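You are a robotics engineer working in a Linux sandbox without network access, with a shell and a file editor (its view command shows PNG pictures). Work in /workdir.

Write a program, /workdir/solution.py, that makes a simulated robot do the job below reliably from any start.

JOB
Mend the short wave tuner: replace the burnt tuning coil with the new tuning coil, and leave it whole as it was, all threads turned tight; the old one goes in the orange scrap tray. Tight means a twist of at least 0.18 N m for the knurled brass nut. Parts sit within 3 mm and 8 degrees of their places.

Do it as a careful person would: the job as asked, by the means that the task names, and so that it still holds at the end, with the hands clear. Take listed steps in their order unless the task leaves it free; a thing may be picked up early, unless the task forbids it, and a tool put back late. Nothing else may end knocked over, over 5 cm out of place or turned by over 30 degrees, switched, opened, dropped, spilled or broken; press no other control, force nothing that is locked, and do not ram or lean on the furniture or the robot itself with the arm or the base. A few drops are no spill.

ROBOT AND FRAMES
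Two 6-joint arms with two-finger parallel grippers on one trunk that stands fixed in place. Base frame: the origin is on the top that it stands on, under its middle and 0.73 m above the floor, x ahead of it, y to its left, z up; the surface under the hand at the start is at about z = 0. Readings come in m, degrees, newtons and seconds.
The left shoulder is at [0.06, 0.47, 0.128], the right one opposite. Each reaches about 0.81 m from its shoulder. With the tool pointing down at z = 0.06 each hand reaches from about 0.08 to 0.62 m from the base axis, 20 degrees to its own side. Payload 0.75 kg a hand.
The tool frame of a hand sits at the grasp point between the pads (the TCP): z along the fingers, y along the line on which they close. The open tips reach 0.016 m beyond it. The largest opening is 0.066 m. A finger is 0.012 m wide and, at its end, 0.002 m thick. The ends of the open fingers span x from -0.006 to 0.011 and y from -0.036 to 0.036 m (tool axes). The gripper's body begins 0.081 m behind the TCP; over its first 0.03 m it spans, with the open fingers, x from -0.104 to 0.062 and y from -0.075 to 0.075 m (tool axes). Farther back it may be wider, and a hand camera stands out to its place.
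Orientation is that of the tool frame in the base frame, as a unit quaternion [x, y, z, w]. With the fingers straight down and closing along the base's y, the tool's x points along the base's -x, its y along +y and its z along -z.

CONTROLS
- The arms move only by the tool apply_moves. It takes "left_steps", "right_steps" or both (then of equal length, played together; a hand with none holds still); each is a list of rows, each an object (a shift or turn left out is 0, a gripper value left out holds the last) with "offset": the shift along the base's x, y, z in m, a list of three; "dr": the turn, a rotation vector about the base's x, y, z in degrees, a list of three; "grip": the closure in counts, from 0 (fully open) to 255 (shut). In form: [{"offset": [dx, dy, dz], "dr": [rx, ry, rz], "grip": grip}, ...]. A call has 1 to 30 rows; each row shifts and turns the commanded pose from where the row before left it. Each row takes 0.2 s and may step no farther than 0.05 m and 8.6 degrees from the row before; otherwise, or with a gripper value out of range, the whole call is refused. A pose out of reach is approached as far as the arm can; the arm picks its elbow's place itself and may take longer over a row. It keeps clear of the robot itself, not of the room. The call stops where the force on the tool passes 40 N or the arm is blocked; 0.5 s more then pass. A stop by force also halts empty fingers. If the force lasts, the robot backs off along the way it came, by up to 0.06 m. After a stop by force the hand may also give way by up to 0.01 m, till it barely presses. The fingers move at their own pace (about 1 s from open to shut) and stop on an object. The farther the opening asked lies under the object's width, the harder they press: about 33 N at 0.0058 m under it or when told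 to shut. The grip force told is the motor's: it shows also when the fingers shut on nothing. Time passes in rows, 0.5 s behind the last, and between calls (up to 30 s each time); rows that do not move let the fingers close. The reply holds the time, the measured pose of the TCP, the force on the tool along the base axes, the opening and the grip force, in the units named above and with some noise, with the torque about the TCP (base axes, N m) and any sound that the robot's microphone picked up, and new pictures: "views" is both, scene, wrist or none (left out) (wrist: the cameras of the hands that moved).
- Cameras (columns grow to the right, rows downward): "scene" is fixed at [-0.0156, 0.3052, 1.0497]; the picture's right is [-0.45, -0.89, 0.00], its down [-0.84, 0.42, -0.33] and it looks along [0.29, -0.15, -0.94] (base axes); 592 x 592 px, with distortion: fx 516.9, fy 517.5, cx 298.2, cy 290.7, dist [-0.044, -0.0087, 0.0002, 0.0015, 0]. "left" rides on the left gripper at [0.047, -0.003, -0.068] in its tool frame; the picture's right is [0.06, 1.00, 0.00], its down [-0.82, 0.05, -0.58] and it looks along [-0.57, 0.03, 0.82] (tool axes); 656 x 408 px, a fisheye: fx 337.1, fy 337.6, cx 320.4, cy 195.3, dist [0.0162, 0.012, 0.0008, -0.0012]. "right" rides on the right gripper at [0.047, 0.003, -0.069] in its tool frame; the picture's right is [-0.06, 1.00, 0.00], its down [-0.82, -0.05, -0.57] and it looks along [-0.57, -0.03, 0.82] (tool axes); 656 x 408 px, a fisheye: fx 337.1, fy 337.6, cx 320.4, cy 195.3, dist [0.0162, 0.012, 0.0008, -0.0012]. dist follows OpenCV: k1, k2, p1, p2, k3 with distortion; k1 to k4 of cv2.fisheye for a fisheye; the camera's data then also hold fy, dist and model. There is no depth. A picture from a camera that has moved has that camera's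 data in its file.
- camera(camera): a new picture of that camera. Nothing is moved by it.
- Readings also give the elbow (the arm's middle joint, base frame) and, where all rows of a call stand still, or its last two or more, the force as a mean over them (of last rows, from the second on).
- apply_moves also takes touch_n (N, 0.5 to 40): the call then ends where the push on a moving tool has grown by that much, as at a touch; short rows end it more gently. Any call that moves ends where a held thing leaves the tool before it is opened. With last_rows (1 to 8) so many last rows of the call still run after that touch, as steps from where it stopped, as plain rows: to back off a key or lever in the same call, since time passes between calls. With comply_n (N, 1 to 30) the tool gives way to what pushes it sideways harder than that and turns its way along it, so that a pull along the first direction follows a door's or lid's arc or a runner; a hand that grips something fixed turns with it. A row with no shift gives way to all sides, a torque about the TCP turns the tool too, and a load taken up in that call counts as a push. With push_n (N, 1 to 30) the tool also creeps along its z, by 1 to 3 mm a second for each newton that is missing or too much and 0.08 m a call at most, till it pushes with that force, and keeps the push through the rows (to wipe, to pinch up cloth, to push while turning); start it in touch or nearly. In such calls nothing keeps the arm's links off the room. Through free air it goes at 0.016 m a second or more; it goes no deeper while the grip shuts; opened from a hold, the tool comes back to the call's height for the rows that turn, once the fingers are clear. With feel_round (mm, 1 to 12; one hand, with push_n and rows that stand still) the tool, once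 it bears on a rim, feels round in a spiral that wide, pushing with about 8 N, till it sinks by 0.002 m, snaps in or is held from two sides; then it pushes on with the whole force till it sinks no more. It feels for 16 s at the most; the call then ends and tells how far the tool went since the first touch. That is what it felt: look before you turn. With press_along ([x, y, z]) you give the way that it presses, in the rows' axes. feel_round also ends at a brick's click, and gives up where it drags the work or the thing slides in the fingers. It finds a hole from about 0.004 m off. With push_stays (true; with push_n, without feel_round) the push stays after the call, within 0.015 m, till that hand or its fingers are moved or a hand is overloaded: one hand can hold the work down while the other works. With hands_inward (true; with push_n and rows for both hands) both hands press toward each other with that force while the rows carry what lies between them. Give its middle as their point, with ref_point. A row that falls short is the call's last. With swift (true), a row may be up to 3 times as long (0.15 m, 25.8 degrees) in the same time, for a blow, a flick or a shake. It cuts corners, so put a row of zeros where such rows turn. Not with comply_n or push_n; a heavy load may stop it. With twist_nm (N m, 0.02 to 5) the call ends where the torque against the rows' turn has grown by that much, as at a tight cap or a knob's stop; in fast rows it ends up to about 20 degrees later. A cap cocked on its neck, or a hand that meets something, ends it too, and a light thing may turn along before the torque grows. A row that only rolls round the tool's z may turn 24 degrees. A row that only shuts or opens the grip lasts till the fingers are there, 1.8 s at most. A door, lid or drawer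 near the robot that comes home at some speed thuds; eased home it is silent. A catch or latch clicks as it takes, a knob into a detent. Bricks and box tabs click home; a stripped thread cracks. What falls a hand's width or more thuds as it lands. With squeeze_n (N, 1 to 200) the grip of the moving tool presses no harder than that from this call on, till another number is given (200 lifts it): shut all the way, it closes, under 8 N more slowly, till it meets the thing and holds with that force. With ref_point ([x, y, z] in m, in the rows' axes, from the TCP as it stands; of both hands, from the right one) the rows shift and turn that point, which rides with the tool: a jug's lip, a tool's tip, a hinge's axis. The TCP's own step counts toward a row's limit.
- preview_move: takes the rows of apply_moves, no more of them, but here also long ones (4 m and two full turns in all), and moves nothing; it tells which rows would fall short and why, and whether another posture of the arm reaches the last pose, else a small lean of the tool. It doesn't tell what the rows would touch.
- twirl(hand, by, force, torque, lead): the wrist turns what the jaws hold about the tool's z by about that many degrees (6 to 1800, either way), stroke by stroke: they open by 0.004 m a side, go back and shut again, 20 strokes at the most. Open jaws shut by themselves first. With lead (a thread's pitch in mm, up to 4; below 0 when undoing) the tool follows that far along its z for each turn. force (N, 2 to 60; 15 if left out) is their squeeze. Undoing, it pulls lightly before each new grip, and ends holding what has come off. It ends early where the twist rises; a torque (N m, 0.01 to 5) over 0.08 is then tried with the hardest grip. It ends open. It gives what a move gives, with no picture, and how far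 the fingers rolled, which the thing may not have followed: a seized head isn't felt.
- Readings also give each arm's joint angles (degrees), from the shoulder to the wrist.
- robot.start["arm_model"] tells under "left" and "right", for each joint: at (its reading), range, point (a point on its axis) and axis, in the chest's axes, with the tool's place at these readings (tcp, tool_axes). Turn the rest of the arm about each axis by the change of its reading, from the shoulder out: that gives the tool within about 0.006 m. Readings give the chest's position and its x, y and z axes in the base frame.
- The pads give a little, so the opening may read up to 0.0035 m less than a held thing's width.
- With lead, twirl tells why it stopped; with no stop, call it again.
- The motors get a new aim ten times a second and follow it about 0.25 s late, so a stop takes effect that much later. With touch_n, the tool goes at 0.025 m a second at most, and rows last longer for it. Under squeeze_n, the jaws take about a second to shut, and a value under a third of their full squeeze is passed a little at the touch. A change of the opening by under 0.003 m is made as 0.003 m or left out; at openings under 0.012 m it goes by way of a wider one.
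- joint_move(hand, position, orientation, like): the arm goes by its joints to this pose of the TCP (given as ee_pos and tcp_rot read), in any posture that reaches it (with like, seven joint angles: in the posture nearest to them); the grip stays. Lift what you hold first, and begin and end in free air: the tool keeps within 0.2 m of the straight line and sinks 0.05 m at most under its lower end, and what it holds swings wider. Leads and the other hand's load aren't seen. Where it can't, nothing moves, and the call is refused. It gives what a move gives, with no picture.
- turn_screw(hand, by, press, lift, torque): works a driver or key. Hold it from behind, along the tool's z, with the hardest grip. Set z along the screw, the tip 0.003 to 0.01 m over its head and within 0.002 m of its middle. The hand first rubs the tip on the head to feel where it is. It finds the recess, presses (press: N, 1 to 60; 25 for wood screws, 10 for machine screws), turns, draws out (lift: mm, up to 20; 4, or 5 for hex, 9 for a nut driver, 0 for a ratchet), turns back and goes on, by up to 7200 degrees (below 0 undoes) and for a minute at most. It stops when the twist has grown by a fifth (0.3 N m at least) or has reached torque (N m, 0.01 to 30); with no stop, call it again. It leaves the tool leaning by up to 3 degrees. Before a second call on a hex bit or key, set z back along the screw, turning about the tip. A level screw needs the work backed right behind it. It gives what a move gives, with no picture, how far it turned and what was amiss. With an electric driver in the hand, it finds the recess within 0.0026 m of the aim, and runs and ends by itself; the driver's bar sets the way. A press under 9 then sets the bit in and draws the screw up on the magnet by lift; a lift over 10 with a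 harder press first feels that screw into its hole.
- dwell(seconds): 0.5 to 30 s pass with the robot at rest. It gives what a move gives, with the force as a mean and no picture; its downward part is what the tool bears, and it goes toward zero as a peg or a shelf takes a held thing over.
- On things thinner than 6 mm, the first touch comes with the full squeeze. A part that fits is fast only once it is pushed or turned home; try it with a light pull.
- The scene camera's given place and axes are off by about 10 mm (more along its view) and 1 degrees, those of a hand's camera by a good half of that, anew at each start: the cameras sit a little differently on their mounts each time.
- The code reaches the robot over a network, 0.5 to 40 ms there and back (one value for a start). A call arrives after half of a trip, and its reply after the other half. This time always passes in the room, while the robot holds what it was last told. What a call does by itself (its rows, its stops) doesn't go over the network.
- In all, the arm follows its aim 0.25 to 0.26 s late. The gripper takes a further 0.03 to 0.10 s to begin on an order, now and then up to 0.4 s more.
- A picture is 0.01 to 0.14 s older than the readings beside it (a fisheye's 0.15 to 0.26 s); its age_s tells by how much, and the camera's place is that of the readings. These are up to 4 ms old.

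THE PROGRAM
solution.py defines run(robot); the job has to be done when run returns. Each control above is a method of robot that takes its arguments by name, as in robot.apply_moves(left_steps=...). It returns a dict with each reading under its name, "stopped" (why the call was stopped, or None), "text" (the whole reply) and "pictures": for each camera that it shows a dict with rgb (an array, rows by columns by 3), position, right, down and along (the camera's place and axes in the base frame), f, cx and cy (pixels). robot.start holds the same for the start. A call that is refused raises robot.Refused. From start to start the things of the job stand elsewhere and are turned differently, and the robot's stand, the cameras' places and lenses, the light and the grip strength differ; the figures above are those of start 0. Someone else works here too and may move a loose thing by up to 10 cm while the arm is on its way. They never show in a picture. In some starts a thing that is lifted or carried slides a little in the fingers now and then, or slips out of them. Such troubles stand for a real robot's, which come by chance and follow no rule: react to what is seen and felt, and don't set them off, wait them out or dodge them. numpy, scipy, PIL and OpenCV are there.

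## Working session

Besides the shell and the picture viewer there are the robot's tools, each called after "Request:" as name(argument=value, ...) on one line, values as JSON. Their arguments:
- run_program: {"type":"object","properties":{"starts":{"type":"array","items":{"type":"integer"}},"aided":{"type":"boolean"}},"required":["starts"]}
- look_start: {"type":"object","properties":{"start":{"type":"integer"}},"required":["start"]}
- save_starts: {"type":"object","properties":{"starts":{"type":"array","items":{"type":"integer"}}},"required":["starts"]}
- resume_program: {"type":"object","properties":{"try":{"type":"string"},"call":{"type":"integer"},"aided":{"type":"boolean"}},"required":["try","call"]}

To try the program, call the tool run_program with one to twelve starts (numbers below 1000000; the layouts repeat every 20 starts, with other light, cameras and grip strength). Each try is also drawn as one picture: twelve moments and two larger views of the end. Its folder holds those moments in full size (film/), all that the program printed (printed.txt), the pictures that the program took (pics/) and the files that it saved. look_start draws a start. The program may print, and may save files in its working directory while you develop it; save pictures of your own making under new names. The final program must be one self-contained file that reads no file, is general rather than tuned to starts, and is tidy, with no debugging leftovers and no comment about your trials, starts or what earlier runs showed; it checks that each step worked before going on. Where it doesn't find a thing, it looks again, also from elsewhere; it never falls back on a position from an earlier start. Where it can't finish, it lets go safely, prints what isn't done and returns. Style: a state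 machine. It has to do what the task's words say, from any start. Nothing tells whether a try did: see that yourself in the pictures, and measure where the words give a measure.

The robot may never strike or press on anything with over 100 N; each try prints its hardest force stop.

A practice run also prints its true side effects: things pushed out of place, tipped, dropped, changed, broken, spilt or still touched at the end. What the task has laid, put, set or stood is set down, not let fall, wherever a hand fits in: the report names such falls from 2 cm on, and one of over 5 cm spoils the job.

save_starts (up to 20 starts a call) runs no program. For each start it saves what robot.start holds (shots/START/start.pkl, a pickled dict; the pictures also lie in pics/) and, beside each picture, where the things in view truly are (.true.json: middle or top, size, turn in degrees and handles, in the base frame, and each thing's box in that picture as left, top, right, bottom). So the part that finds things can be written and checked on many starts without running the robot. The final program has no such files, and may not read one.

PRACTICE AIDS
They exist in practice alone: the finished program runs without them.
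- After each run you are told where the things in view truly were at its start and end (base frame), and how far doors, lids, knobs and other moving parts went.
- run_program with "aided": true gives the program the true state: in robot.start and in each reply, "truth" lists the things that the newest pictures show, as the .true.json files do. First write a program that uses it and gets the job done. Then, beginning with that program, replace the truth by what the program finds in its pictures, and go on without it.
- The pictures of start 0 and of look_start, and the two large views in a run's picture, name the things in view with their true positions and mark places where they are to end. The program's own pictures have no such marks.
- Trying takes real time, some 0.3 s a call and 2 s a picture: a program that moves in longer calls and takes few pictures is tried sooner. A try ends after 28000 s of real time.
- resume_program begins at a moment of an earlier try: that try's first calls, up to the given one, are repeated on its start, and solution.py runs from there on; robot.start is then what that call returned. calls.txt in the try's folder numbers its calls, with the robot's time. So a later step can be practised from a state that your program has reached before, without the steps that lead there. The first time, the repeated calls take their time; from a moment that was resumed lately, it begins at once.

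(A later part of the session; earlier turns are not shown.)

```bash
cd /workdir/dev; cat p8_hands.py
```

```text
# ---------------------------------------------------------------- handling

Plan = namedtuple("Plan", "arm grasp pose")
# Angles between the tool and a part's axis, the handiest first.
TILTS = np.array([0, 15, 25, 35, -55, 55, -48, 48, -62, 62, 90, -90, 72, -72, 108, -108, 125, -125, 140, -140,
                  180, 155]) * DEG
# Where the mouth of a bore is tried, round the place at which the rod was seen.
TRIES = [np.zeros(3)] + [radius * level(angle * DEG) for radius, count in ((1.5 * MM, 6), (2.9 * MM, 10))
                         for angle in np.arange(count) * 360 / count]


def spins(pose):
    """The turns of a round part about its own axis at which it can be gripped."""
    angles = np.arange(0, 360, 15) if abs(pose.axis[2]) > 0.7 else (0, 180, 20, -20, 160, -160)
    return [pose @ upright(np.zeros(3), angle * DEG) for angle in angles]


def spun_like(pose, other):
    return Pose(pose.p, swing(other.axis, pose.axis) @ other.R)


def opening(part):
    return min(OPENING, 2 * part.radius + 15 * MM)


def backed(tool, part):
    """The tool drawn back from a grip until the fingers are clear of the part."""
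    return tool + Z * 0.015 * norm(tool.axis[:2]) - tool.axis * (0.026 if part is NUT else 0.045)


class Hands:
    """Looking for things, taking them, carrying them and putting them on the board or the rod."""

    def __init__(self, link):
        self.robot = Robot(link)
        self.bench = Bench(self.robot)
        self.resting = set()
        self.attempt, self.setbacks = None, []

    # ---- moving and looking

    def gap(self, arm):
        return clearance(arm, [arm.q], hand_spheres(arm), self.bench.solids())

    def nearest_arms(self, point):
        return sorted((arm for arm in self.robot.arms if not arm.held), key=lambda arm: norm(point - arm.shoulder))

    def travel(self, arm, pose, alone=True):
        other = self.robot.other(arm)
        if alone and not other.held:
            self.rest(other)
        self.resting.discard(arm)
        goal = arm.posture(pose)
        path = goal is not None and route(arm, goal, self.bench.solids(), other)
        if not path or not self.robot.follow(arm, path, 0.03 if arm.held else 0.04):
            raise Trouble(f"the {arm.name} hand did not get where it had to go")
        if not arm.knows_aim and self.gap(arm) > 0.04:
            self.robot.reset_aim(arm)

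    def rest(self, arm):
        if arm not in self.resting:
            self.travel(arm, pointing([0.28, 0.4 * arm.side, 0.2], -0.3 * arm.side), alone=False)
            self.resting.add(arm)

    def look(self, arm, sure=False):
        """A new view; it also shows how a held part hangs, and with `sure` it has to."""
        view = self.bench.view(self.robot.picture(arm), arm)
        if arm.held and not self.bench.see_hold(view) and sure:
            raise Trouble(f"the {arm.held.part.name} does not hang as it should")
        return view

    def look_at(self, arm, point, away, swung=0.0, lean=0.0):
        """A view of `point`, under the fingertips and `away` from the camera; None if out of reach."""
        spot = Pose(-arm.mount.p - away * (turn(-Y * 19 * DEG) @ Z))
        for more, less in product((0, 12, 24, 36), (1, 0.5)):
            pose = pointing(point, heading(point - arm.shoulder) + swung * less, lean + more * DEG) @ spot
            if strain_of(arm, [pose], OPENING, self.bench.solids()) < 1:
                self.travel(arm, pose)
                if arm.width < OPENING - 4 * MM:
                    self.robot.grip(arm, OPENING)
                view = self.look(arm)
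                self.bench.see_board(view)
                return view
        return None

    def views_of(self, known, away):
        """Views of the place where a thing was, then of all parts of the bench, the nearest first."""
        middle = np.array([0.35, 0, 0]) if known is None else known
        spots = [(x, y + self.bench.tuner.p[1]) for x in (0.22, 0.34, 0.46) for y in (-0.34, -0.09, 0.17, 0.42)]
        spots += product((0.02, 0.11), (-0.27, -0.13, 0.13, 0.27))
        sweep = sorted((np.array([x, y, 0.02]) for x, y in spots), key=lambda point: norm(point - middle))
        near = [] if known is None else [(known, away, 0.0), (known, away + 0.06, 45 * DEG)]
        for point, away, swung in near + [(point, 0.3, 0.0) for point in sweep]:
            for arm in self.nearest_arms(point):
                view = self.look_at(arm, point, away, swung)
                if view:
                    yield view
                    break

    def find_tuner(self):
        known = self.bench.tuner @ np.array([0, 0.02, 0.08]) if self.bench.survey.knows_tuner else None
        for view in self.views_of(known, 0.22):
            if self.bench.see_tuner(view):
                return view
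        raise Trouble("the tuner is nowhere to be seen")

    def calibrate(self):
        """Measures how far the arms' readings are off, from three views of the tuner with each hand."""
        bench = self.bench
        for arm in self.robot.arms:
            for swung, lean, away in ((0, 10, 0.25), (35, 15, 0.17), (-35, 30, 0.17)):
                view = self.look_at(arm, bench.tuner @ np.array([0, 0.01, 0.09]), away, swung * DEG, lean * DEG)
                if view and not bench.see_tuner(view):
                    raise Trouble("the tuner is not where it was")
            if arm not in bench.survey.known_mounts:
                raise Trouble(f"the {arm.name} camera does not show its fingers clearly")

    def find(self, thing, near=None):
        bench = self.bench
        if thing in bench.on_rod and bench.see(self.find_tuner(), thing):
            return
        pose = bench.pose_of(thing)
        for view in self.views_of(near if pose is None else thing.middle(pose), 0.2):
            bench.refresh(view, without=thing)
            if bench.see(view, thing):
                return self.look_at_end(thing)
        bench.forget(thing)
        raise Trouble(f"the {thing.name} is nowhere to be seen")

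    def look_at_end(self, thing):
        """Looks along a can or a nut that lies on its side, whose two ends look alike from above."""
        pose = self.bench.pose_of(thing)
        if thing in (CAN, NUT) and abs(pose.axis[2]) < 0.7:
            middle = thing.middle(pose)
            for arm in self.nearest_arms(middle):
                swung = np.clip(wrap(heading(pose.axis) - heading(middle - arm.shoulder), np.pi), -55 * DEG, 55 * DEG)
                view = self.look_at(arm, middle, 0.18, swung, 24 * DEG)
                if view and self.bench.see(view, thing):
                    return

    # ---- planning

    def rise(self, part, pose):
        """How far a part has to be lifted from `pose` to be free."""
        on_rod = self.bench.is_on_rod(pose)
        return max(0.0, ROD_TOP + part.length + 15 * MM - pose.p[2]) if on_rod else 0.045

    def note_setback(self):
        if self.attempt:
            self.setbacks.append(self.attempt)
        self.attempt = None

    def reluctance(self, tool):
        """Grows once more than one attempt with the tool at about this pose has come to nothing."""
        changes = [tool.change_from(failed) / np.repeat([0.04, 30 * DEG], 3) for failed in self.setbacks]
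        return max(0, sum(np.exp(-change @ change) for change in changes) - 1)

    def best_spin(self, arm, part, grasp, poses, lifting=True):
        """The least strain at which the arm can take or leave the part at one of the poses, and that pose.

        The can is kept facing the way it did, unless that is awkward.
        """
        solids, best = self.bench.solids(part), (np.inf, None)
        for rank, pose in enumerate(poses):
            rise = Z * self.rise(part, pose) * lifting
            for spun in spins(pose):
                tool = spun @ grasp
                strain = strain_of(arm, [tool, backed(tool, part), tool + rise], opening(part), solids)
                strain += 4 * abs(tool.R[2, 1]) + rank / len(poses) + self.reluctance(tool)
                if part is CAN and arm.held:
                    strain += min(1, 4 * norm(spun.change_from(load_pose(arm))[3:]))
                best = min(best, (strain, spun), key=lambda pair: pair[0])
            if best[0] < (rank + 1) / len(poses) + 0.5:
                break
        return best

    def plan(self, part, targets=None):
        """An arm and a grasp that suit the part where it is and at one of the targets; or None.

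        Without targets the part is to be turned or pressed where it is, with the tool along its axis.
        """
        pose, best = self.bench.pose_of(part), (np.inf, None)
        beyonds = part.beyonds if pose.axis[2] < 0.7 else part.beyonds[:1]
        for rank, tilt in enumerate([0.0] if targets is None else TILTS):
            for arm, beyond in product(self.robot.arms, beyonds):
                grasp = part.grasp(tilt, beyond)
                strain, spun = self.best_spin(arm, part, grasp, [pose], targets is not None)
                strain += 0.1 * rank + (beyond - beyonds[0]) / (5 * MM)
                if targets is not None and strain < best[0]:
                    strain += self.best_spin(arm, part, grasp, targets)[0]
                best = min(best, (strain, Plan(arm, grasp, spun)), key=lambda pair: pair[0])
            if best[0] < 0.1 * rank + 1:
                break
        return best[1]

    def standing_room(self, part):
        return [] if part.pins else [part.standing(spot) for spot in self.bench.free_spots(part, PARKING[part])]

    def lying_room(self, part, lean=0.0):
        """Lying poses at the free places; best are those with the top towards a shoulder, whence it is easily stood up."""
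        return [part.lying(spot, heading(min((arm.shoulder - spot for arm in self.robot.arms), key=norm)) + way * DEG, lean)
                for way in (0, 30, -30, 60, -60, 90, -90, 135, -135, 180) for spot in self.bench.free_spots(part, SPARE_ROOM)]

    def inverted_room(self, part):
        return [Pose(spot, turn(Y * np.pi)) for spot in self.bench.free_spots(part, SPARE_ROOM)]

    @property
    def rooms(self):
        return self.standing_room, self.lying_room, self.inverted_room

    # ---- taking and leaving

    def sight(self, arm, part, expected):
        """A close view of a part that should be at `expected`, and the pose that it shows."""
        view = self.look(arm)
        located = part in self.bench.on_rod and self.bench.see_tuner(view)
        pose = self.bench.see(view, part) or (self.bench.pose_of(part) if located else None)
        if pose is None or norm(pose.p - expected.p) > 10 * MM or pose.axis @ expected.axis < np.cos(12 * DEG):
            raise Trouble(f"the {part.name} is not where it was")
        return view, spun_like(Pose(pose.p) if part in self.bench.on_rod else pose, expected)

    def take(self, part, plan, alone=True):
        """Grips the part as planned; returns the last view of it from before."""
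        if plan is None:
            raise Trouble(f"no hand can take the {part.name} where it is")
        robot, arm, self.attempt = self.robot, plan.arm, plan.pose @ plan.grasp
        self.travel(arm, backed(self.attempt, part), alone)
        if abs(arm.width - opening(part)) > 3 * MM:
            robot.grip(arm, opening(part))
        view, pose = self.sight(arm, part, plan.pose)
        robot.go(arm, pose @ plan.grasp + Z * 2 * MM, 0.012)
        self.close_on(arm, part, pose, plan.grasp)
        return view, pose

    def close_on(self, arm, part, pose, grasp):
        self.robot.settle(arm, pose @ grasp, across=0.8 * MM, height=1.2 * MM, angle=1.5 * DEG)
        if norm(arm.tool.p - pose @ grasp.p) > 3.5 * MM:
            raise Trouble(f"the fingers do not get round the {part.name}")
        self.robot.grip(arm, 0, part.squeeze)
        if not arm.spans(part):
            raise Trouble(f"the fingers missed the {part.name}")
        arm.held = Hold(part, grasp + Z * (pose.inv() @ arm.tool.p - grasp.p)[2])
        if part in self.bench.on_rod:
            self.bench.survey.loosen(1 * MM, 0.5 * DEG)
        self.bench.forget(part)

    def lift(self, arm):
        start = arm.tool
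        rise = self.rise(arm.held.part, load_pose(arm))
        for _ in range(3):
            if rise < 7 * MM or self.robot.feel(arm, start.p[2] + 7 * MM - arm.tool.p[2]):
                break
            self.robot.exert(arm, np.zeros(3), rows=2)
        else:
            raise Trouble(f"the {arm.held.part.name} does not come free")
        self.robot.go(arm, start + Z * rise, 0.012, free=False)
        return self.look(arm)

    def release(self, arm):
        part, pose = arm.held.part, load_pose(arm)
        self.robot.exert(arm, np.zeros(3), rows=2)
        self.robot.grip(arm, opening(part))
        arm.held, self.attempt = None, None
        self.bench.note(part, pose)
        if part in self.bench.on_rod:
            self.bench.survey.loosen(1 * MM, 0.5 * DEG)

    def let_go(self, arm):
        part = arm.held.part
        self.release(arm)
        self.robot.go(arm, backed(arm.tool, part), 0.015, free=False)

    def spin_for(self, arm, targets):
        part, grasp = arm.held
        for spare in (0, 5 * MM):
            _, pose = self.best_spin(arm, part, grasp, [target + Z * spare for target in targets])
            if pose is not None:
                self.attempt = pose @ grasp
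                return pose - Z * spare
        raise Trouble(f"the {arm.name} hand cannot put the {part.name} down as it holds it")

    def lower(self, arm, pose):
        """Lowers the held part until it rests at about `pose`; tells how much higher it stays."""
        if load_pose(arm).p[2] > pose.p[2] + 6 * MM:
            self.robot.go(arm, pose @ arm.held.grasp + Z * 4 * MM, 0.01, free=False)
        self.robot.feel(arm, min(pose.p[2] - load_pose(arm).p[2], 0) - 6 * MM)
        return load_pose(arm).p[2] - pose.p[2]

    def set_down(self, arm, targets):
        """Sets the held part down at one of the poses that `targets()` gives, looking once more from above."""
        for _ in range(4):
            pose = self.spin_for(arm, targets())
            self.travel(arm, pose @ arm.held.grasp + Z * 0.045)
            self.bench.refresh(self.look(arm))
            target = min(targets(), key=lambda target: norm(target.p - pose.p), default=None)
            if target and norm(target.p - pose.p) < 8 * MM and (load_pose(arm).axis @ pose.axis) > np.cos(8 * DEG):
                if self.lower(arm, spun_like(target, pose)) > 12 * MM:
                    raise Trouble(f"something is in the way of the {arm.held.part.name}")
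                return self.let_go(arm)
        raise Trouble(f"the place for the {arm.held.part.name} does not stay put")

    def park(self, arm):
        """Sets the held part down at a free place, if need be on its rim."""
        part, grasp = arm.held
        for room in [*self.rooms, *(partial(self.lying_room, lean=lean * DEG) for lean in (25, -25, 50, -50))]:
            if self.best_spin(arm, part, grasp, [pose + Z * 5 * MM for pose in room(part)])[1]:
                return self.set_down(arm, lambda: room(part))
        raise Trouble(f"there is no place for the {part.name} as it is held")

    def put_aside(self, part):
        """Brings a part to a free place, as near upright as one grip can."""
        plan = next(filter(None, (self.plan(part, room(part)) for room in self.rooms)), None)
        self.take(part, plan)
        self.lift(plan.arm)
        self.park(plan.arm)

    def look_past_load(self, arm, tool, view):
        """Sights the rod from as near the pose `tool` as the held part and the fingers allow, if they do."""
        tuner, solids, missed = self.bench.tuner, self.bench.solids(), []
        marks = [Z * ROD_TOP, Z * (ROD_TOP - 10 * MM), *(e.points for e in TUNER.outline(tuner.inv() @ (tool @ arm.mount.p)))]
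        marks = tuner @ (np.vstack(marks) + ring(6 * MM, 0, None, 6).points[:, None])
        for shift in sorted(grid(X * 0.012, Y * 0.012, 9), key=norm):
            shown = view.shows(view.project(view.tool @ (tool + shift).inv() @ marks)).all(0)
            if (shown[:2].all() and shown.sum() > 22 and len(missed) < 3 and all(norm(shift - old) > 0.02 for old in missed)
                    and strain_of(arm, [tool + shift], arm.width, solids) < np.inf):
                self.travel(arm, tool + shift)
                if self.bench.see_tuner(self.look(arm, sure=True)):
                    return
                missed.append(shift)
        if missed:
            raise Trouble("the tuner is not where it was")
        self.travel(arm, tool)

    def slip_on(self, arm, view):
        """Lowers the held part over the rod as far as it goes by itself."""
        robot, bench, part = self.robot, self.bench, arm.held.part
        spun = self.spin_for(arm, [bench.tuner + Z * part.loose])
        above = Z * self.rise(part, spun)
        self.look_past_load(arm, spun @ arm.held.grasp + above, view)
        if norm((bench.tuner.p - spun.p)[:2]) > 15 * MM:
            raise Trouble("the tuner has moved")
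        loose = Pose(bench.tuner.p + Z * part.loose, spun.R)
        robot.go(arm, loose @ arm.held.grasp + above, 0.012)
        entry = loose + Z * (ROD_TOP + part.mouth - part.loose)
        for count, offset in enumerate(TRIES):
            if count % 3 == 0:
                robot.go(arm, entry @ arm.held.grasp + offset + Z * 4 * MM, 0.012, free=False)
                self.look(arm, sure=True)
            goal, mouth = entry @ arm.held.grasp + offset, arm.held.grasp.inv() @ (-Z * part.mouth)
            robot.go(arm, goal + Z * 2.5 * MM, 0.006, free=False)
            robot.settle(arm, goal + Z * 2.5 * MM, across=0.35 * MM, height=1.3 * MM, angle=0.8 * DEG, point=mouth)
            robot.feel(arm, ROD_TOP - 5 * MM - (arm.tool @ mouth)[2], mouth)
            if (arm.tool @ mouth)[2] < ROD_TOP - 3 * MM:
                self.look(arm)
                return self.lower(arm, loose + offset / 2)
        raise Trouble(f"the {part.name} does not go over the rod")
```

```bash
cd /workdir/dev; cat p9_job.py
```

```text
# ---------------------------------------------------------------- the job

STROKE_END = 145 * DEG
HOLD_SPOT, FINGERTIP = np.array([0, -0.039, DECK]), np.array([0.004, 0, 0.017])
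# Twists on the nut beyond the wrist's own friction, in N m: aimed at, and accepted if the pads slip first.
AIMED_TWIST, LEAST_TWIST = 0.28, 0.23
SEAT_STIFFNESS = 0.03 / DEG


class Job(Hands):
    """The state machine: each state looks, acts and returns the next state."""

    def __init__(self, link):
        super().__init__(link)
        self.plugged = BURNT
        self.turns = 0.0
        self.twists = []
        self.troubles, self.interrupted, self.dropped_at = 0, None, None

    def run(self):
        state, in_a_row = self.survey, 0
        for _ in range(150):
            try:
                state, in_a_row = state(), 0
            except (Trouble, self.robot.link.Refused) as trouble:
                print(f"Trouble in {state.__doc__}: {trouble}")
                self.troubles, in_a_row = self.troubles + 1, in_a_row + 1
                self.note_setback()
                if state != self.recover:
                    self.interrupted = state
                state = self.recover
            if state is None:
                return print("The tuner is mended.")
            if self.troubles > 20 or in_a_row > 4:
                break
        self.give_up(self.interrupted if state == self.recover else state)

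    def give_up(self, state):
        for arm in self.robot.arms:
            for action in (self.free_hand, self.put_down_here, self.rest):
                try:
                    action(arm)
                except (Trouble, self.robot.link.Refused) as trouble:
                    print(f"Trouble in leaving off: {trouble}")
        print(f"Not done: {state.__doc__}, and the steps after it.")

    def put_down_here(self, arm):
        """Lowers what the hand holds, as it hangs, on to whatever is below."""
        if arm.held:
            for _ in range(8):
                self.robot.go(arm, arm.tool - Z * max(0, self.gap(arm) - 8 * MM), 0.012)
            self.robot.feel(arm, -0.02)
            self.let_go(arm)

    def free_hand(self, arm):
        """Puts down what the hand still holds, and draws it back from whatever it is near."""
        robot, bench = self.robot, self.bench
        if arm.held and not arm.spans(arm.held.part):
            self.dropped_at, arm.held = arm.tool.p * [1, 1, 0] + Z * 0.03, None
        if arm.held:
            part, pose = arm.held.part, load_pose(arm)
            if bench.is_on_rod(pose) and pose.p[2] < ROD_TOP + part.mouth - 3 * MM:
                self.lower(arm, Pose([*pose.p[:2], min(pose.p[2], part.loose)], pose.R))
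                self.let_go(arm)
            else:
                if self.gap(arm) < 12 * MM:
                    self.lift(arm)
                self.park(arm)
        elif self.gap(arm) < 12 * MM:
            if arm.width > 3 * MM:
                robot.grip(arm, arm.width + 12 * MM)
            robot.go(arm, backed(arm.tool, CAN), 0.015, free=False)

    def recover(self):
        """getting the hands free and finding what is lost"""
        self.bench.survey.loosen()
        self.resting.clear()
        for arm in sorted(self.robot.arms, key=lambda arm: not arm.held):
            self.free_hand(arm)
        if self.interrupted == self.survey:
            self.bench.survey.start_over()
            return self.survey
        for part in (CAN, NUT, BURNT, NEW):
            if self.bench.pose_of(part) is None:
                self.find(part, self.dropped_at)
        if self.troubles % 6 == 0:
            self.find_tuner()
            self.bench.survey.start_over()
            self.calibrate()
        return self.interrupted

    def survey(self):
        """finding the tuner, the tray and the new coil"""
        bench = self.bench
        for arm in self.robot.arms:
            view = self.look(arm)
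            bench.see_board(view)
            bench.see_tuner(view)
        if not bench.survey.knows_tuner:
            self.find_tuner()
        bench.board[:] = [[np.inf], [-np.inf]]
        self.calibrate()
        for thing, side in ((TRAY, -0.24), (NEW, 0.26)):
            for view in self.views_of(bench.tuner @ (Y * side), 0.27):
                bench.see(view, STAND)
                if bench.see(view, thing):
                    break
            else:
                raise Trouble(f"the {thing.name} is nowhere to be seen")
        return self.take_off_nut

    def grip_nut(self):
        plan = self.plan(NUT)
        self.take(NUT, plan)
        return plan.arm

    def regrip_nut(self, arm, way):
        """Lets go of the nut, rolls back to where a stroke in direction `way` begins, and grips again.

        The fingertips must not drag on the can: they are raised after pressing down, and
        the hand grips anew if it sinks as it closes.
        """
        robot, grasp = self.robot, NUT.grasp(0.0, NUT.beyonds[0])
        for _ in range(3):
            place = load_pose(arm).p
            self.release(arm)
            if way > 0:
                robot.go(arm, arm.tool + Z * 5 * MM, 0.006, free=False)
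            robot.roll(arm, -way * STROKE_END - arm.rolled)
            _, nut = self.sight(arm, NUT, Pose(place, (arm.tool @ grasp.inv()).R))
            self.close_on(arm, NUT, nut, grasp)
            if arm.held.grasp.p[2] > grasp.p[2] - 1.6 * MM:
                break
        return nut.p[2]

    def take_off_nut(self):
        """taking off the nut"""
        robot = self.robot
        self.find(NUT)
        if self.bench.is_parked(NUT):
            return self.take_off_can
        if NUT not in self.bench.on_rod:
            self.put_aside(NUT)
            return self.take_off_nut
        arm = self.grip_nut()
        for _ in range(14):
            height = self.regrip_nut(arm, -1)
            robot.roll(arm, -STROKE_END - arm.rolled, 14 * DEG)
            if height > NUT.loose - 2.5 * MM and robot.feel(arm, 5 * MM):
                self.lift(arm)
                self.park(arm)
                return self.take_off_nut
        raise Trouble("the nut does not come off")

    def take_off_can(self):
        """taking off the can"""
        self.find(CAN)
        if self.bench.is_parked(CAN):
            return self.unplug_burnt_coil
        self.put_aside(CAN)
        return self.take_off_can

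    def plan_unplugging(self):
        """A hand and its pose for holding the tuner down, and a plan for the other hand to pull."""
        bench, best = self.bench, (np.inf, None)
        spot, coil = bench.tuner @ HOLD_SPOT, bench.pose_of(BURNT)
        for holder in self.robot.arms:
            puller, holds, pulls = self.robot.other(holder), [], []
            for swung, lean, roll in product((-30, -15, 0, 15, 30), (35, 45), (-160, 0, 160)):
                pose = (pointing(spot, heading(spot - holder.shoulder) + swung * DEG, lean * DEG)
                        @ Pose(R=turn(Z * roll * DEG)) @ Pose(-FINGERTIP))
                strain = strain_of(holder, [pose + Z * 5 * MM, backed(pose, BURNT)], 0, bench.solids())
                if strain < np.inf:
                    holds.append((strain + (lean - 35) / 20, pose, hand_cloud(holder, [pose], 0)))
            for tilt, spun in product((20, 28, 36), spins(coil)):
                grasp = BURNT.grasp(tilt * DEG, BURNT.beyonds[0])
                tools = [spun @ grasp, backed(spun @ grasp, BURNT), spun @ grasp + Z * 0.045]
                strain = strain_of(puller, tools, opening(BURNT), bench.solids(BURNT))
                if strain < np.inf:
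                    pulls.append((strain + tilt / 40, Plan(puller, grasp, spun), hand_cloud(puller, tools, opening(BURNT))))
            for hold, pull in product(holds, pulls):
                gap = cloud_gap(hold[2], pull[2])
                strain = hold[0] + pull[0] + (max(0, 30 * MM - gap) / (10 * MM)) ** 2 if gap > 8 * MM else np.inf
                best = min(best, (strain, (holder, hold[1], pull[1])), key=lambda pair: pair[0])
        if best[1] is None:
            raise Trouble("the two hands have no room at the tuner")
        return best[1]

    def hold_tuner_down(self, arm, pose):
        robot = self.robot
        self.travel(arm, backed(pose, BURNT))
        robot.grip(arm, 0, 30)
        robot.go(arm, pose + Z * 5 * MM, 0.012)
        robot.settle(arm, pose + Z * 4 * MM, across=1.5 * MM, height=2.5 * MM, angle=1.5 * DEG)
        if robot.feel(arm, -12 * MM, FINGERTIP) or not robot.exert(arm, -Z * 21, FINGERTIP, rows=8):
            raise Trouble("the hand does not come to rest on the tuner")
        self.bench.survey.loosen(1 * MM, 0.5 * DEG)

    def unplug_burnt_coil(self):
        """pulling the burnt coil out of its socket"""
        robot = self.robot
        if self.plugged is not BURNT:
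            return self.scrap_burnt_coil
        self.find(BURNT)
        holder, pose, plan = self.plan_unplugging()
        self.hold_tuner_down(holder, pose)
        self.take(BURNT, plan, alone=False)
        arm, start, holding = plan.arm, plan.arm.tool, holder.tool
        inward = unit((arm.shoulder - start.p) * [1, 1, 0])
        for force in range(4, 42, 2):
            pulled = robot.exert(arm, force * (Z + 0.15 * inward), rows=2)
            if "pop" in robot.heard or arm.tool.p[2] - start.p[2] > 5 * MM + 3 * max(0, holder.tool.p[2] - holding.p[2]):
                self.plugged = None
            if self.plugged is None or not pulled or holder.tool.p[2] > holding.p[2] + 3 * MM:
                break
        if arm.tool.p[2] > start.p[2] + 14 * MM:
            robot.go(arm, start + Z * 10 * MM, 0.006, free=False)
        self.let_go(arm)
        robot.go(holder, backed(holder.tool, BURNT), 0.01, free=False)
        self.bench.survey.loosen()
        if self.plugged:
            raise Trouble("the burnt coil does not come out")
        return self.scrap_burnt_coil

    def scrap_places(self):
        tray = self.bench.places[TRAY]
        return [BURNT.lying(tray.p * [1, 1, 0] + Z * TRAY_FLOOR, heading(tray.R[:, 1]) + way * DEG)
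                for way in (0, 180, 25, -25, 155, 205, 60, -60, 120, 240)]

    def scrap_burnt_coil(self):
        """putting the burnt coil in the scrap tray"""
        self.find(BURNT)
        if self.bench.is_in_tray(BURNT):
            return self.lay_on_new_coil
        self.find(TRAY)
        plan = self.plan(BURNT, self.scrap_places())
        if plan is None:
            self.put_aside(BURNT)
        else:
            self.take(BURNT, plan)
            self.lift(plan.arm)
            self.set_down(plan.arm, self.scrap_places)
        return self.scrap_burnt_coil

    def lay_on(self, part):
        """Tells whether a part is well down on the rod; if not, brings it there or to a handier place."""
        self.find(part)
        if self.bench.on_rod.get(part, np.inf) < part.loose + 2.8 * MM:
            return True
        plan = self.plan(part, [self.bench.tuner + Z * part.loose])
        if plan is None:
            self.put_aside(part)
        else:
            self.take(part, plan)
            self.slip_on(plan.arm, self.lift(plan.arm))
            self.let_go(plan.arm)
        return False

    def lay_on_new_coil(self):
        """putting the new coil on the rod"""
        return self.plug_new_coil if self.lay_on(NEW) else self.lay_on_new_coil

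    def align_pins(self, arm, view, coil):
        """Turns the held coil until the stripe over its pins runs along the tuner, as the socket does."""
        for _ in range(4):
            stripe = stripe_heading(view, coil)
            if stripe is None:
                raise Trouble("the coil's stripe is not to be seen")
            miss = wrap(stripe - heading(self.bench.tuner.R[:, 1]), np.pi)
            if abs(miss) < 2 * DEG:
                return
            self.robot.roll(arm, miss, 10 * DEG)
            view, coil = self.look(arm), load_pose(arm)
            view.uncover()

    def plug_new_coil(self):
        """pressing the new coil into its socket"""
        robot = self.robot
        if self.plugged is NEW:
            return self.put_on_can
        if not self.lay_on(NEW):
            return self.plug_new_coil
        plan = self.plan(NEW)
        view, coil = self.take(NEW, plan)
        arm = plan.arm
        self.align_pins(arm, view, coil)
        for wiggle in np.array([0, 3, -6, 9, -12, 16, -20]) * DEG:
            robot.roll(arm, wiggle, 3 * DEG)
            robot.feel(arm, -12 * MM)
            if load_pose(arm).p[2] < NEW.home + 4.5 * MM:
                break
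        else:
            raise Trouble("the coil's pins do not find their holes")
        for force in range(8, 42, 2):
            if not robot.exert(arm, -Z * force, rows=2) or "snap" in robot.heard:
                break
        if "snap" in robot.heard or not robot.feel(arm, 4 * MM):
            self.plugged = NEW
        self.let_go(arm)
        if self.plugged is not NEW:
            raise Trouble("the new coil does not hold in its socket")
        return self.put_on_can

    def put_on_can(self):
        """putting the can back"""
        return self.lay_on_nut if self.lay_on(CAN) else self.put_on_can

    def lay_on_nut(self):
        """putting the nut on the rod"""
        self.turns = 0.0
        return self.tighten_nut if self.lay_on(NUT) else self.lay_on_nut

    def screw_on(self, arm, seated):
        """One stroke, in steps that shrink as the twist grows; returns the twist that the nut took twice in a row."""
        robot, begun, place = self.robot, arm.rolled, arm.tool.p
        robot.exert(arm, -Z * 1)
        step, loaded, twist, taken = 2 * DEG, 0.0, 0.0, 0.0
        while (arm.rolled < STROKE_END and taken < AIMED_TWIST and loaded < 16 * DEG
               and norm((arm.tool.p - place)[:2]) < 5 * MM):
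            robot.roll(arm, step)
            self.twists.append(arm.twist)
            before, twist = twist, arm.twist - min(np.median(self.twists), 0.13)
            taken, loaded = max(taken, min(before, twist)), loaded + step * (twist > LEAST_TWIST)
            step = np.clip((AIMED_TWIST + 0.03 - twist) / SEAT_STIFFNESS, 1 * DEG, (4 if seated or loaded else 9) * DEG)
        self.turns += (arm.rolled - begun) / (2 * np.pi)
        return taken

    def tighten_nut(self):
        """screwing the nut tight"""
        if NUT not in self.bench.on_rod:
            return self.lay_on_nut
        arm, twist = self.grip_nut(), 0.0
        for _ in range(16):
            self.regrip_nut(arm, 1)
            before, twist = twist, self.screw_on(arm, twist > LEAST_TWIST)
            if min(before, twist) > LEAST_TWIST:
                print(f"The nut took {before:.2f} N m, and {twist:.2f} N m in a new grip, after {self.turns:.1f} turns.")
                self.let_go(arm)
                return self.check_work
        self.lift(arm)
        raise Trouble("the nut does not get tight")

    def check_work(self):
        """checking the work"""
        bench = self.bench
        self.find(NUT)
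        if not bench.is_home(NUT, 3 * MM if self.turns > 4.5 else 1.7 * MM):
            return self.take_off_nut
        for arm in self.robot.arms:
            self.rest(arm)
        return None


def run(robot):
    Job(robot).run()
```

```bash
cd /workdir/dev; cat p3_vision.py p5_survey.py
```

```text
# ---------------------------------------------------------------- pictures

BOARD_COLOUR = np.array([0.49, 0.645, 0.765], np.float32)
SWELLING = 0.4  # pixels
# A finger's outline from its far edge over the tip to its near edge; y counts from the pad.
FINGER = np.array([[-18.5, 4.74, -30], [-1.28, -0.14, 16.43], [8.83, 0.14, 17.11], [15.65, 18.3, -20]]) * MM

# Points on a thing's outline, the outline's direction, the way out of the thing, and a
# test of the colours inside and outside.
Edges = namedtuple("Edges", "points along outward test")
Fit = namedtuple("Fit", "pose information found share")
NO_FIT = Fit(None, None, 0, 0.0)


def camera_pose(picture):
    axes = np.transpose([picture["right"], picture["down"], picture["along"]])
    return Pose(picture["position"], Rotation.from_matrix(axes).as_matrix())


def blueness(colour):
    return (colour[..., 2] - colour[..., 0]) / (colour.sum(-1) + 0.05)


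def greenness(colour):
    return (colour[..., 1] - (colour[..., 0] + colour[..., 2]) / 2) / (colour.sum(-1) + 0.05)


def brightness(colour):
    return colour.mean(-1)


def finger_outline(width, side):
    return (FINGER + Y * width / 2) * [1, side, 1]


class View:
    """A hand camera's picture, balanced by the board's blue, and the camera's pose."""

    def __init__(self, picture, arm, gain=None):
        self.arm, self.q, self.width = arm, arm.q, arm.width
        self.focal = np.array([picture["f"], picture["fy"]])
        self.centre = np.array([picture["cx"], picture["cy"]])
        self.lens = np.r_[np.array(picture["dist"])[3::-1], 1]
        image = picture["rgb"].astype(np.float32) / 255
        self.size = np.array(image.shape[1::-1])
        self.gain = self.balance(image, gain)
        self.image = image * self.gain
        self.covered = np.zeros(image.shape[:2], np.uint8)
        self.place()

    @staticmethod
    def balance(image, before):
        colours = cv2.blur(image, (5, 5))[::3, ::3].reshape(-1, 3)
        blue = blueness(colours)
        least = max(0.05, 0.6 * np.percentile(blue, 95))
        board = colours[(blue > least) & (brightness(colours) > 0.25)]
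        if before is not None and len(board) < 0.06 * len(colours):
            return before
        return BOARD_COLOUR / np.median(board, 0) if len(board) else np.ones(3, np.float32)

    def place(self):
        """Takes the camera's pose, and what the fingers hide, from the arm's calibration."""
        self.tool = self.arm.true_chain(self.q)[0]
        self.pose = self.tool @ self.arm.mount
        self.hidden = self.covered.copy()
        for side in (1, -1):
            far, tip, near, back = self.tool @ finger_outline(self.width, side)
            shares = np.linspace(0, 1, 12)[:, None]
            rim = self.project(np.vstack([tip + (far - tip) * 1.8 * shares[::-1], near + (back - near) * 1.75 * shares]))
            outer = 2 * self.size[0] * np.sign(rim[-1, 0] - rim[12, 0])
            rim = np.vstack([rim, rim[-1] + [outer, 0], rim[-1] + [outer, 2000], rim[0] + [0, 2000]])
            cv2.fillPoly(self.hidden, [rim.round().astype(np.int32)], 1)
        self.hidden = cv2.dilate(self.hidden, np.ones((7, 7), np.uint8))

    def cover(self, points):
        """Counts what lies behind the hull of these points as hidden."""
        cv2.fillConvexPoly(self.covered, cv2.convexHull(self.project(points).round().astype(np.int32)), 1)
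        self.place()

    def uncover(self):
        self.covered[:] = 0
        self.place()

    def project(self, points):
        local = (points - self.pose.p) @ self.pose.R
        off_axis = norm(local[..., :2]) + 1e-12
        angle = np.arctan2(off_axis, local[..., 2])
        radius = angle * np.polyval(self.lens, np.minimum(angle, 1.6) ** 2)
        return local[..., :2] * (radius / off_axis)[..., None] * self.focal + self.centre

    def rays(self, pixels):
        flat = (pixels - self.centre) / self.focal
        radius = angle = norm(flat) + 1e-12
        for _ in range(6):
            angle = radius / np.polyval(self.lens, angle ** 2)
        local = np.concatenate([flat * (np.sin(angle) / radius)[..., None], np.cos(angle)[..., None]], -1)
        return local @ self.pose.R.T

    def at_height(self, pixels, z):
        rays = self.rays(pixels)
        return self.pose.p + rays * ((z - self.pose.p[2]) / np.minimum(rays[..., 2], -0.02))[..., None]

    def reach(self, point, doubt):
        """How many pixels a search has to cover for a thing at `point` with this covariance."""
        return max(7.0, 1.5 * np.sqrt(np.trace(doubt[:3, :3])) * self.focal[0] / norm(point - self.pose.p))

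    def shows(self, pixels, hiding=True):
        inside = ((pixels > 3) & (pixels < self.size - 4)).all(-1)
        if hiding:
            index = np.clip(pixels, 0, self.size - 1).astype(int)
            inside &= self.hidden[index[..., 1], index[..., 0]] == 0
        return inside

    def colours(self, pixels):
        flat = np.asarray(pixels, np.float32).reshape(len(pixels), -1, 2)
        sampled = cv2.remap(self.image, flat, None, cv2.INTER_LINEAR, borderMode=cv2.BORDER_REPLICATE)
        return sampled.reshape(pixels.shape[:-1] + (3,))

    def crossings(self, pixels, normals, reach, test):
        """Offsets along the normals at which edges pass `test`; infinite where there is none."""
        offsets = np.arange(-reach - 3, reach + 3.01, 0.5)
        lines = pixels[:, None] + offsets[:, None] * normals[:, None]
        aside = 1.2 * (normals[:, ::-1] * [1, -1])[:, None]
        colours = (self.colours(lines - aside) + self.colours(lines) + self.colours(lines + aside)) / 3
        slope = norm(gaussian_filter1d(colours, 1.5, axis=1, order=1))
        before, after = np.roll(slope, 1, 1), np.roll(slope, -1, 1)
        peaks = (slope >= before) & (slope > after) & (slope > 0.008) & (np.abs(offsets) <= reach)
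        peaks &= slope > 0.6 * cv2.dilate(slope, np.ones((1, 11), np.uint8))
        peaks &= test(np.roll(colours, 5, 1), np.roll(colours, -5, 1))
        finer = 0.25 * (before - after) / np.minimum(before - 2 * slope + after, -1e-9)
        return np.where(peaks, offsets + finer, np.inf)


def measure(view, outline, pose, reach):
    """For each outline point in sight: how a move or a swelling shifts it, and the edges near it.

    Where an edge runs along the line of sight, its points crowd in the picture and are thinned out.
    """
    rows, offsets = [np.zeros((0, 7))], [np.zeros((0, int(4 * reach) + 13))]
    for edges in outline(pose.inv() @ view.pose.p):
        points = pose @ edges.points
        pixels = view.project(points)
        spacing = np.minimum(1, 2.5 * norm(cross(edges.along @ pose.R.T, unit(points - view.pose.p))))
        seen = view.shows(pixels) & (np.diff(np.cumsum(np.r_[0.5, spacing]) // 1) > 0)
        if not seen.any():
            continue
        points, pixels = points[seen], pixels[seen]
        slopes = np.stack([view.project(points + 1e-5 * e) - pixels for e in np.eye(3)], -1) / 1e-5
        along, outward = (np.einsum("nij,nj->ni", slopes, v[seen] @ pose.R.T) for v in (edges.along, edges.outward))
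        normals = unit(along[:, ::-1] * [1, -1])
        normals *= np.sign((normals * outward).sum(1))[:, None]
        pull = np.einsum("ni,nij->nj", normals, slopes)
        rows.append(np.c_[pull, cross(points - pose.p, pull), np.ones(len(pull))])
        offsets.append(view.crossings(pixels, normals, reach, edges.test))
    return np.vstack(rows), np.vstack(offsets)


def fit(view, outline, guess, doubt, reach):
    """The pose near `guess` (covariance `doubt`) at which an outline lies on the picture's edges.

    Blur and glare make things look a little larger or smaller; that swelling is fitted too.
    """
    pose, swelling, prior = guess, 0.0, block_diag(np.linalg.inv(doubt), SWELLING ** -2)
    for reach in [r for r in (48, 32, 20, 12, 7, 4) if r <= reach] + [3, 3]:
        rows, offsets = measure(view, outline, pose, reach)
        change, noise = np.r_[np.zeros(6), swelling], max(0.6, reach / 6)
        for scale in np.geomspace(reach * 0.7, max(0.8, reach / 5), 6):
            misses = offsets - (rows @ change)[:, None]
            misses = np.clip(misses[np.arange(len(rows)), np.abs(misses).argmin(1)], -1e3, 1e3)
            weights = 1 / (1 + (misses / scale) ** 2) ** 2 / noise ** 2
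            information = rows.T @ (rows * weights[:, None])
            change += np.linalg.solve(information + prior,
                                      rows.T @ (weights * misses) - prior @ (np.r_[pose.change_from(guess), 0] + change))
        pose, swelling = pose.moved(change[:6]), change[6]
    found = int((np.abs(misses) < 1.2).sum())
    lost = np.outer(information[6, :6], information[6, :6]) / (information + prior)[6, 6]
    return Fit(pose, information[:6, :6] - lost, found, found / max(len(rows), 1))


def match(view, outline, pose, shifts, depth):
    """Scores each shift of a thing from `pose` by the colours `depth` inside and outside its outline."""
    passed, shown = np.zeros(len(shifts)), np.full(len(shifts), 10)
    for edges in outline(pose.inv() @ view.pose.p):
        if len(edges.points):
            points, along, outward = pose @ edges.points[::2], edges.along[::2] @ pose.R.T, edges.outward[::2] @ pose.R.T
            across = unit(cross(along, points - view.pose.p))
            across *= depth * np.sign((across * outward).sum(1))[:, None]
            inside, outside = (view.project(points + side * across + shifts[:, None]) for side in (-1, 1))
            seen = view.shows(inside) & view.shows(outside)
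            passed += (seen & edges.test(view.colours(inside), view.colours(outside))).sum(1)
            shown += seen.sum(1)
    return passed / shown


def merit(found):
    return found.found * found.share


def best_fit(view, outline, guesses, shifts, depth, doubt, possible=bool):
    """The best possible fit from the most promising of the guesses, each tried at all shifts."""
    scores = [match(view, outline, guess, shifts, depth) for guess in guesses]
    ranked = sorted(zip(scores, guesses), key=lambda pair: -pair[0].max())
    starts = islice(filter(possible, (guess + shifts[score.argmax()] for score, guess in ranked)), 4)
    fits = [fit(view, outline, start, doubt, view.reach(start.p, spread(depth, 0))) for start in starts]
    return max((found for found in fits if possible(found.pose)), key=merit, default=NO_FIT)


def grid(u, v, count):
    steps = np.arange(-count, count + 1)
    return (steps[:, None, None] * u + steps[:, None] * v).reshape(-1, 3)


def segment(a, b, outward, test, step=4 * MM):
    count = max(2, int(norm(b - a) / step))
    points = a + (np.arange(count)[:, None] + 0.5) / count * (b - a)
    return Edges(points, np.tile(unit(b - a), (count, 1)), np.tile(outward, (count, 1)), test)


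def ring(radius, z, test, count=48):
    angles = np.arange(count) * 2 * np.pi / count
    outward = np.stack([np.cos(angles), np.sin(angles), 0 * angles], 1)
    return Edges(radius * outward + Z * z, cross(Z, outward), outward, test)


def only(edges, keep):
    return Edges(edges.points[keep], edges.along[keep], edges.outward[keep], edges.test)


def half_ring(eye, radius, z, test, near, count=48):
    """The half of a cylinder's rim that faces the eye, or the other half."""
    edges = ring(radius, z, test, count)
    facing = (unit(eye[:2] - edges.points[:, :2]) * edges.outward[:, :2]).sum(1)
    return only(edges, facing > 0.12 if near else facing < -0.12)


def flanks(eye, radius, low, high, test, step=2 * MM):
    """The two straight sides of a cylinder round the z axis."""
    if norm(eye[:2]) < 1.05 * radius:
        return []
    aside = np.arccos(radius / norm(eye[:2]))
    outwards = [level(heading(eye) + side * aside) for side in (1, -1)]
    return [segment(radius * o + Z * low, radius * o + Z * high, o, test, step) for o in outwards]


def seam(eye, radius, z, outward, test):
    """The visible half of a circle on a cylinder's side."""
    edges = half_ring(eye, radius, z, test, True)
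    return edges._replace(outward=np.tile(outward, (len(edges.points), 1)))


def cylinder_outline(eye, radius, low, high, test, step=2 * MM):
    """The silhouette of a cylinder round the z axis: its top end, its bottom end and its sides."""
    rims = [half_ring(eye, radius, z, test, False) if (eye[2] - z) * way > 0 else seam(eye, radius, z, way * Z, test)
            for z, way in ((high, 1), (low, -1))]
    return rims + flanks(eye, radius, low, high, test, step)


def box_outline(eye, low, high, rounding, test):
    """The silhouette of a box with rounded edges."""
    low, high, edges = low + rounding, high - rounding, []
    for k, s, t in product(range(3), (-1, 1), (-1, 1)):
        i, j = (k + 1) % 3, (k + 2) % 3
        a = low.copy()
        a[i], a[j] = (high if s > 0 else low)[i], (high if t > 0 else low)[j]
        sight = eye - a
        if (sight[i] * s > rounding) != (sight[j] * t > rounding):
            along = np.eye(3)[k]
            outward = unit(cross(along, sight))
            outward *= np.sign(outward[i] * s + outward[j] * t)
            a += rounding * outward
            edges.append(segment(a, a + along * (high - low), outward, test))
    return edges


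# ---------------------------------------------------------------- calibration

PICTURE_NOISE = spread(0.2 * MM, 0.06 * DEG)


class Survey:
    """A Kalman filter for where the tuner stands and how far the arms' readings are off."""

    def __init__(self, robot):
        self.robot = robot
        self.tuner, self.knows_tuner = Pose(), False
        self.last_posture = {arm: arm.q for arm in robot.arms}
        self.start_over()

    def start_over(self):
        """Drops all that has been learnt about the arms."""
        for arm in self.robot.arms:
            arm.errors = np.zeros(len(ERROR_SIZES))
        self.covariance = np.diag(np.r_[ERROR_SIZES, ERROR_SIZES, 15 * MM, 15 * MM, 3 * DEG] ** 2)
        self.known_mounts = set()

    def own(self, arm):
        first = len(ERROR_SIZES) * self.robot.arms.index(arm)
        return np.arange(first, first + len(ERROR_SIZES))

    def loosen(self, shift=3 * MM, angle=2 * DEG):
        """Allows for the tuner having been moved."""
        self.covariance[-3:, -3:] += np.diag([shift, shift, angle]) ** 2

    def slopes(self, view, point, of_fingers=False):
        """How the unknowns move a sighted pose away from where it is expected."""
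        rows = np.zeros((6, len(self.covariance)))
        rows[:, self.own(view.arm)] = view.arm.sensitivity(view.q, point)
        if of_fingers:
            rows[:, self.own(view.arm)[:-6]] = 0
        else:
            rows[[0, 1, 5], [-3, -2, -1]] = -1
        return rows

    def note(self, view, found, of_fingers=False):
        """Takes in one sighting, unless it is far from all that is known."""
        to_camera = lever(found.pose.p - view.pose.p)
        noise = np.linalg.inv(found.information / 3 + np.eye(6)) + to_camera @ PICTURE_NOISE @ to_camera.T
        relative, taken = view.pose.inv() @ found.pose, np.zeros(len(self.covariance))
        for attempt in range(3):
            seen = view.pose @ relative
            rows = self.slopes(view, seen.p, of_fingers)
            miss = (view.tool if of_fingers else self.tuner).change_from(seen) + rows @ taken
            weight = np.linalg.inv(rows @ self.covariance @ rows.T + noise)
            if attempt == 0 and miss @ weight @ miss > 60:
                return False
            gain = self.covariance @ rows.T @ weight
            step, taken = gain @ miss - taken, gain @ miss
            for arm in self.robot.arms:
                arm.errors = arm.errors + step[self.own(arm)]
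            self.tuner = self.tuner.moved(np.r_[step[-3:-1], 0, 0, 0, step[-1]])
            view.place()
        self.covariance -= gain @ rows @ self.covariance
        self.covariance = (self.covariance + self.covariance.T) / 2
        return True

    def see_fingers(self, view):
        """Measures where the camera sits on its hand, if both fingers show clearly."""
        x, y, z = view.tool.R.T * 2 * MM
        view.hidden[:] = 0
        found = best_fit(view, fingers(view.width), [view.tool + z * k for k in range(-12, 13, 2)], grid(x, y, 9),
                         2 * MM, spread(6 * MM, 0.5 * DEG))
        if found.share > 0.7 and self.note(view, found, of_fingers=True):
            self.known_mounts.add(view.arm)
        view.place()

    def doubt(self, view, point):
        """Covariance of the tuner's pose, at `point`, as this view's camera would see it."""
        rows = self.slopes(view, point)
        rows[:, -3:] = lever(point - self.tuner.p) @ rows[:, -3:]
        return rows @ self.covariance @ rows.T

    def drift(self, view):
        """Allows for the readings' errors changing a little with the posture."""
        drifting = self.own(view.arm)[:9]
        travel = min(norm(view.q - self.last_posture[view.arm]), 2.0)
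        self.covariance[drifting, drifting] += travel * (0.03 * ERROR_SIZES[:9]) ** 2
        self.last_posture[view.arm] = view.q

    def see_tuner(self, view, outline):
        """Fits the tuner's outline near its known place and takes in the result."""
        doubt = 4 * self.doubt(view, self.tuner.p) + spread(1 * MM, 0.4 * DEG)
        found = fit(view, outline, self.tuner, doubt, view.reach(self.tuner.p + Z * DECK, doubt))
        return found.found >= 25 and found.share > 0.45 and self.note(view, found)

    def find_tuner(self, view, outline):
        """Searches the whole view for the tuner and takes it to stand where it shows."""
        guesses = [guess for pixel in patches(view, TUNER)[:3] for guess in TUNER.rests(view, pixel, 0.0)]
        if self.knows_tuner:
            guesses = [guess for guess in guesses if guess.R[:, 0] @ self.tuner.R[:, 0] > 0.3]
        if not guesses:
            return False
        found = search(view, TUNER, outline, guesses, 4 * self.doubt(view, guesses[0].p) + TUNER.doubt)
        if found.found < 70 or found.share < 0.5:
            return False
        self.tuner, self.knows_tuner = upright(found.pose.p * [1, 1, 0], heading(found.pose.R[:, 0])), True
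        self.loosen(0.05, 20 * DEG)
        return self.note(view, found)
```

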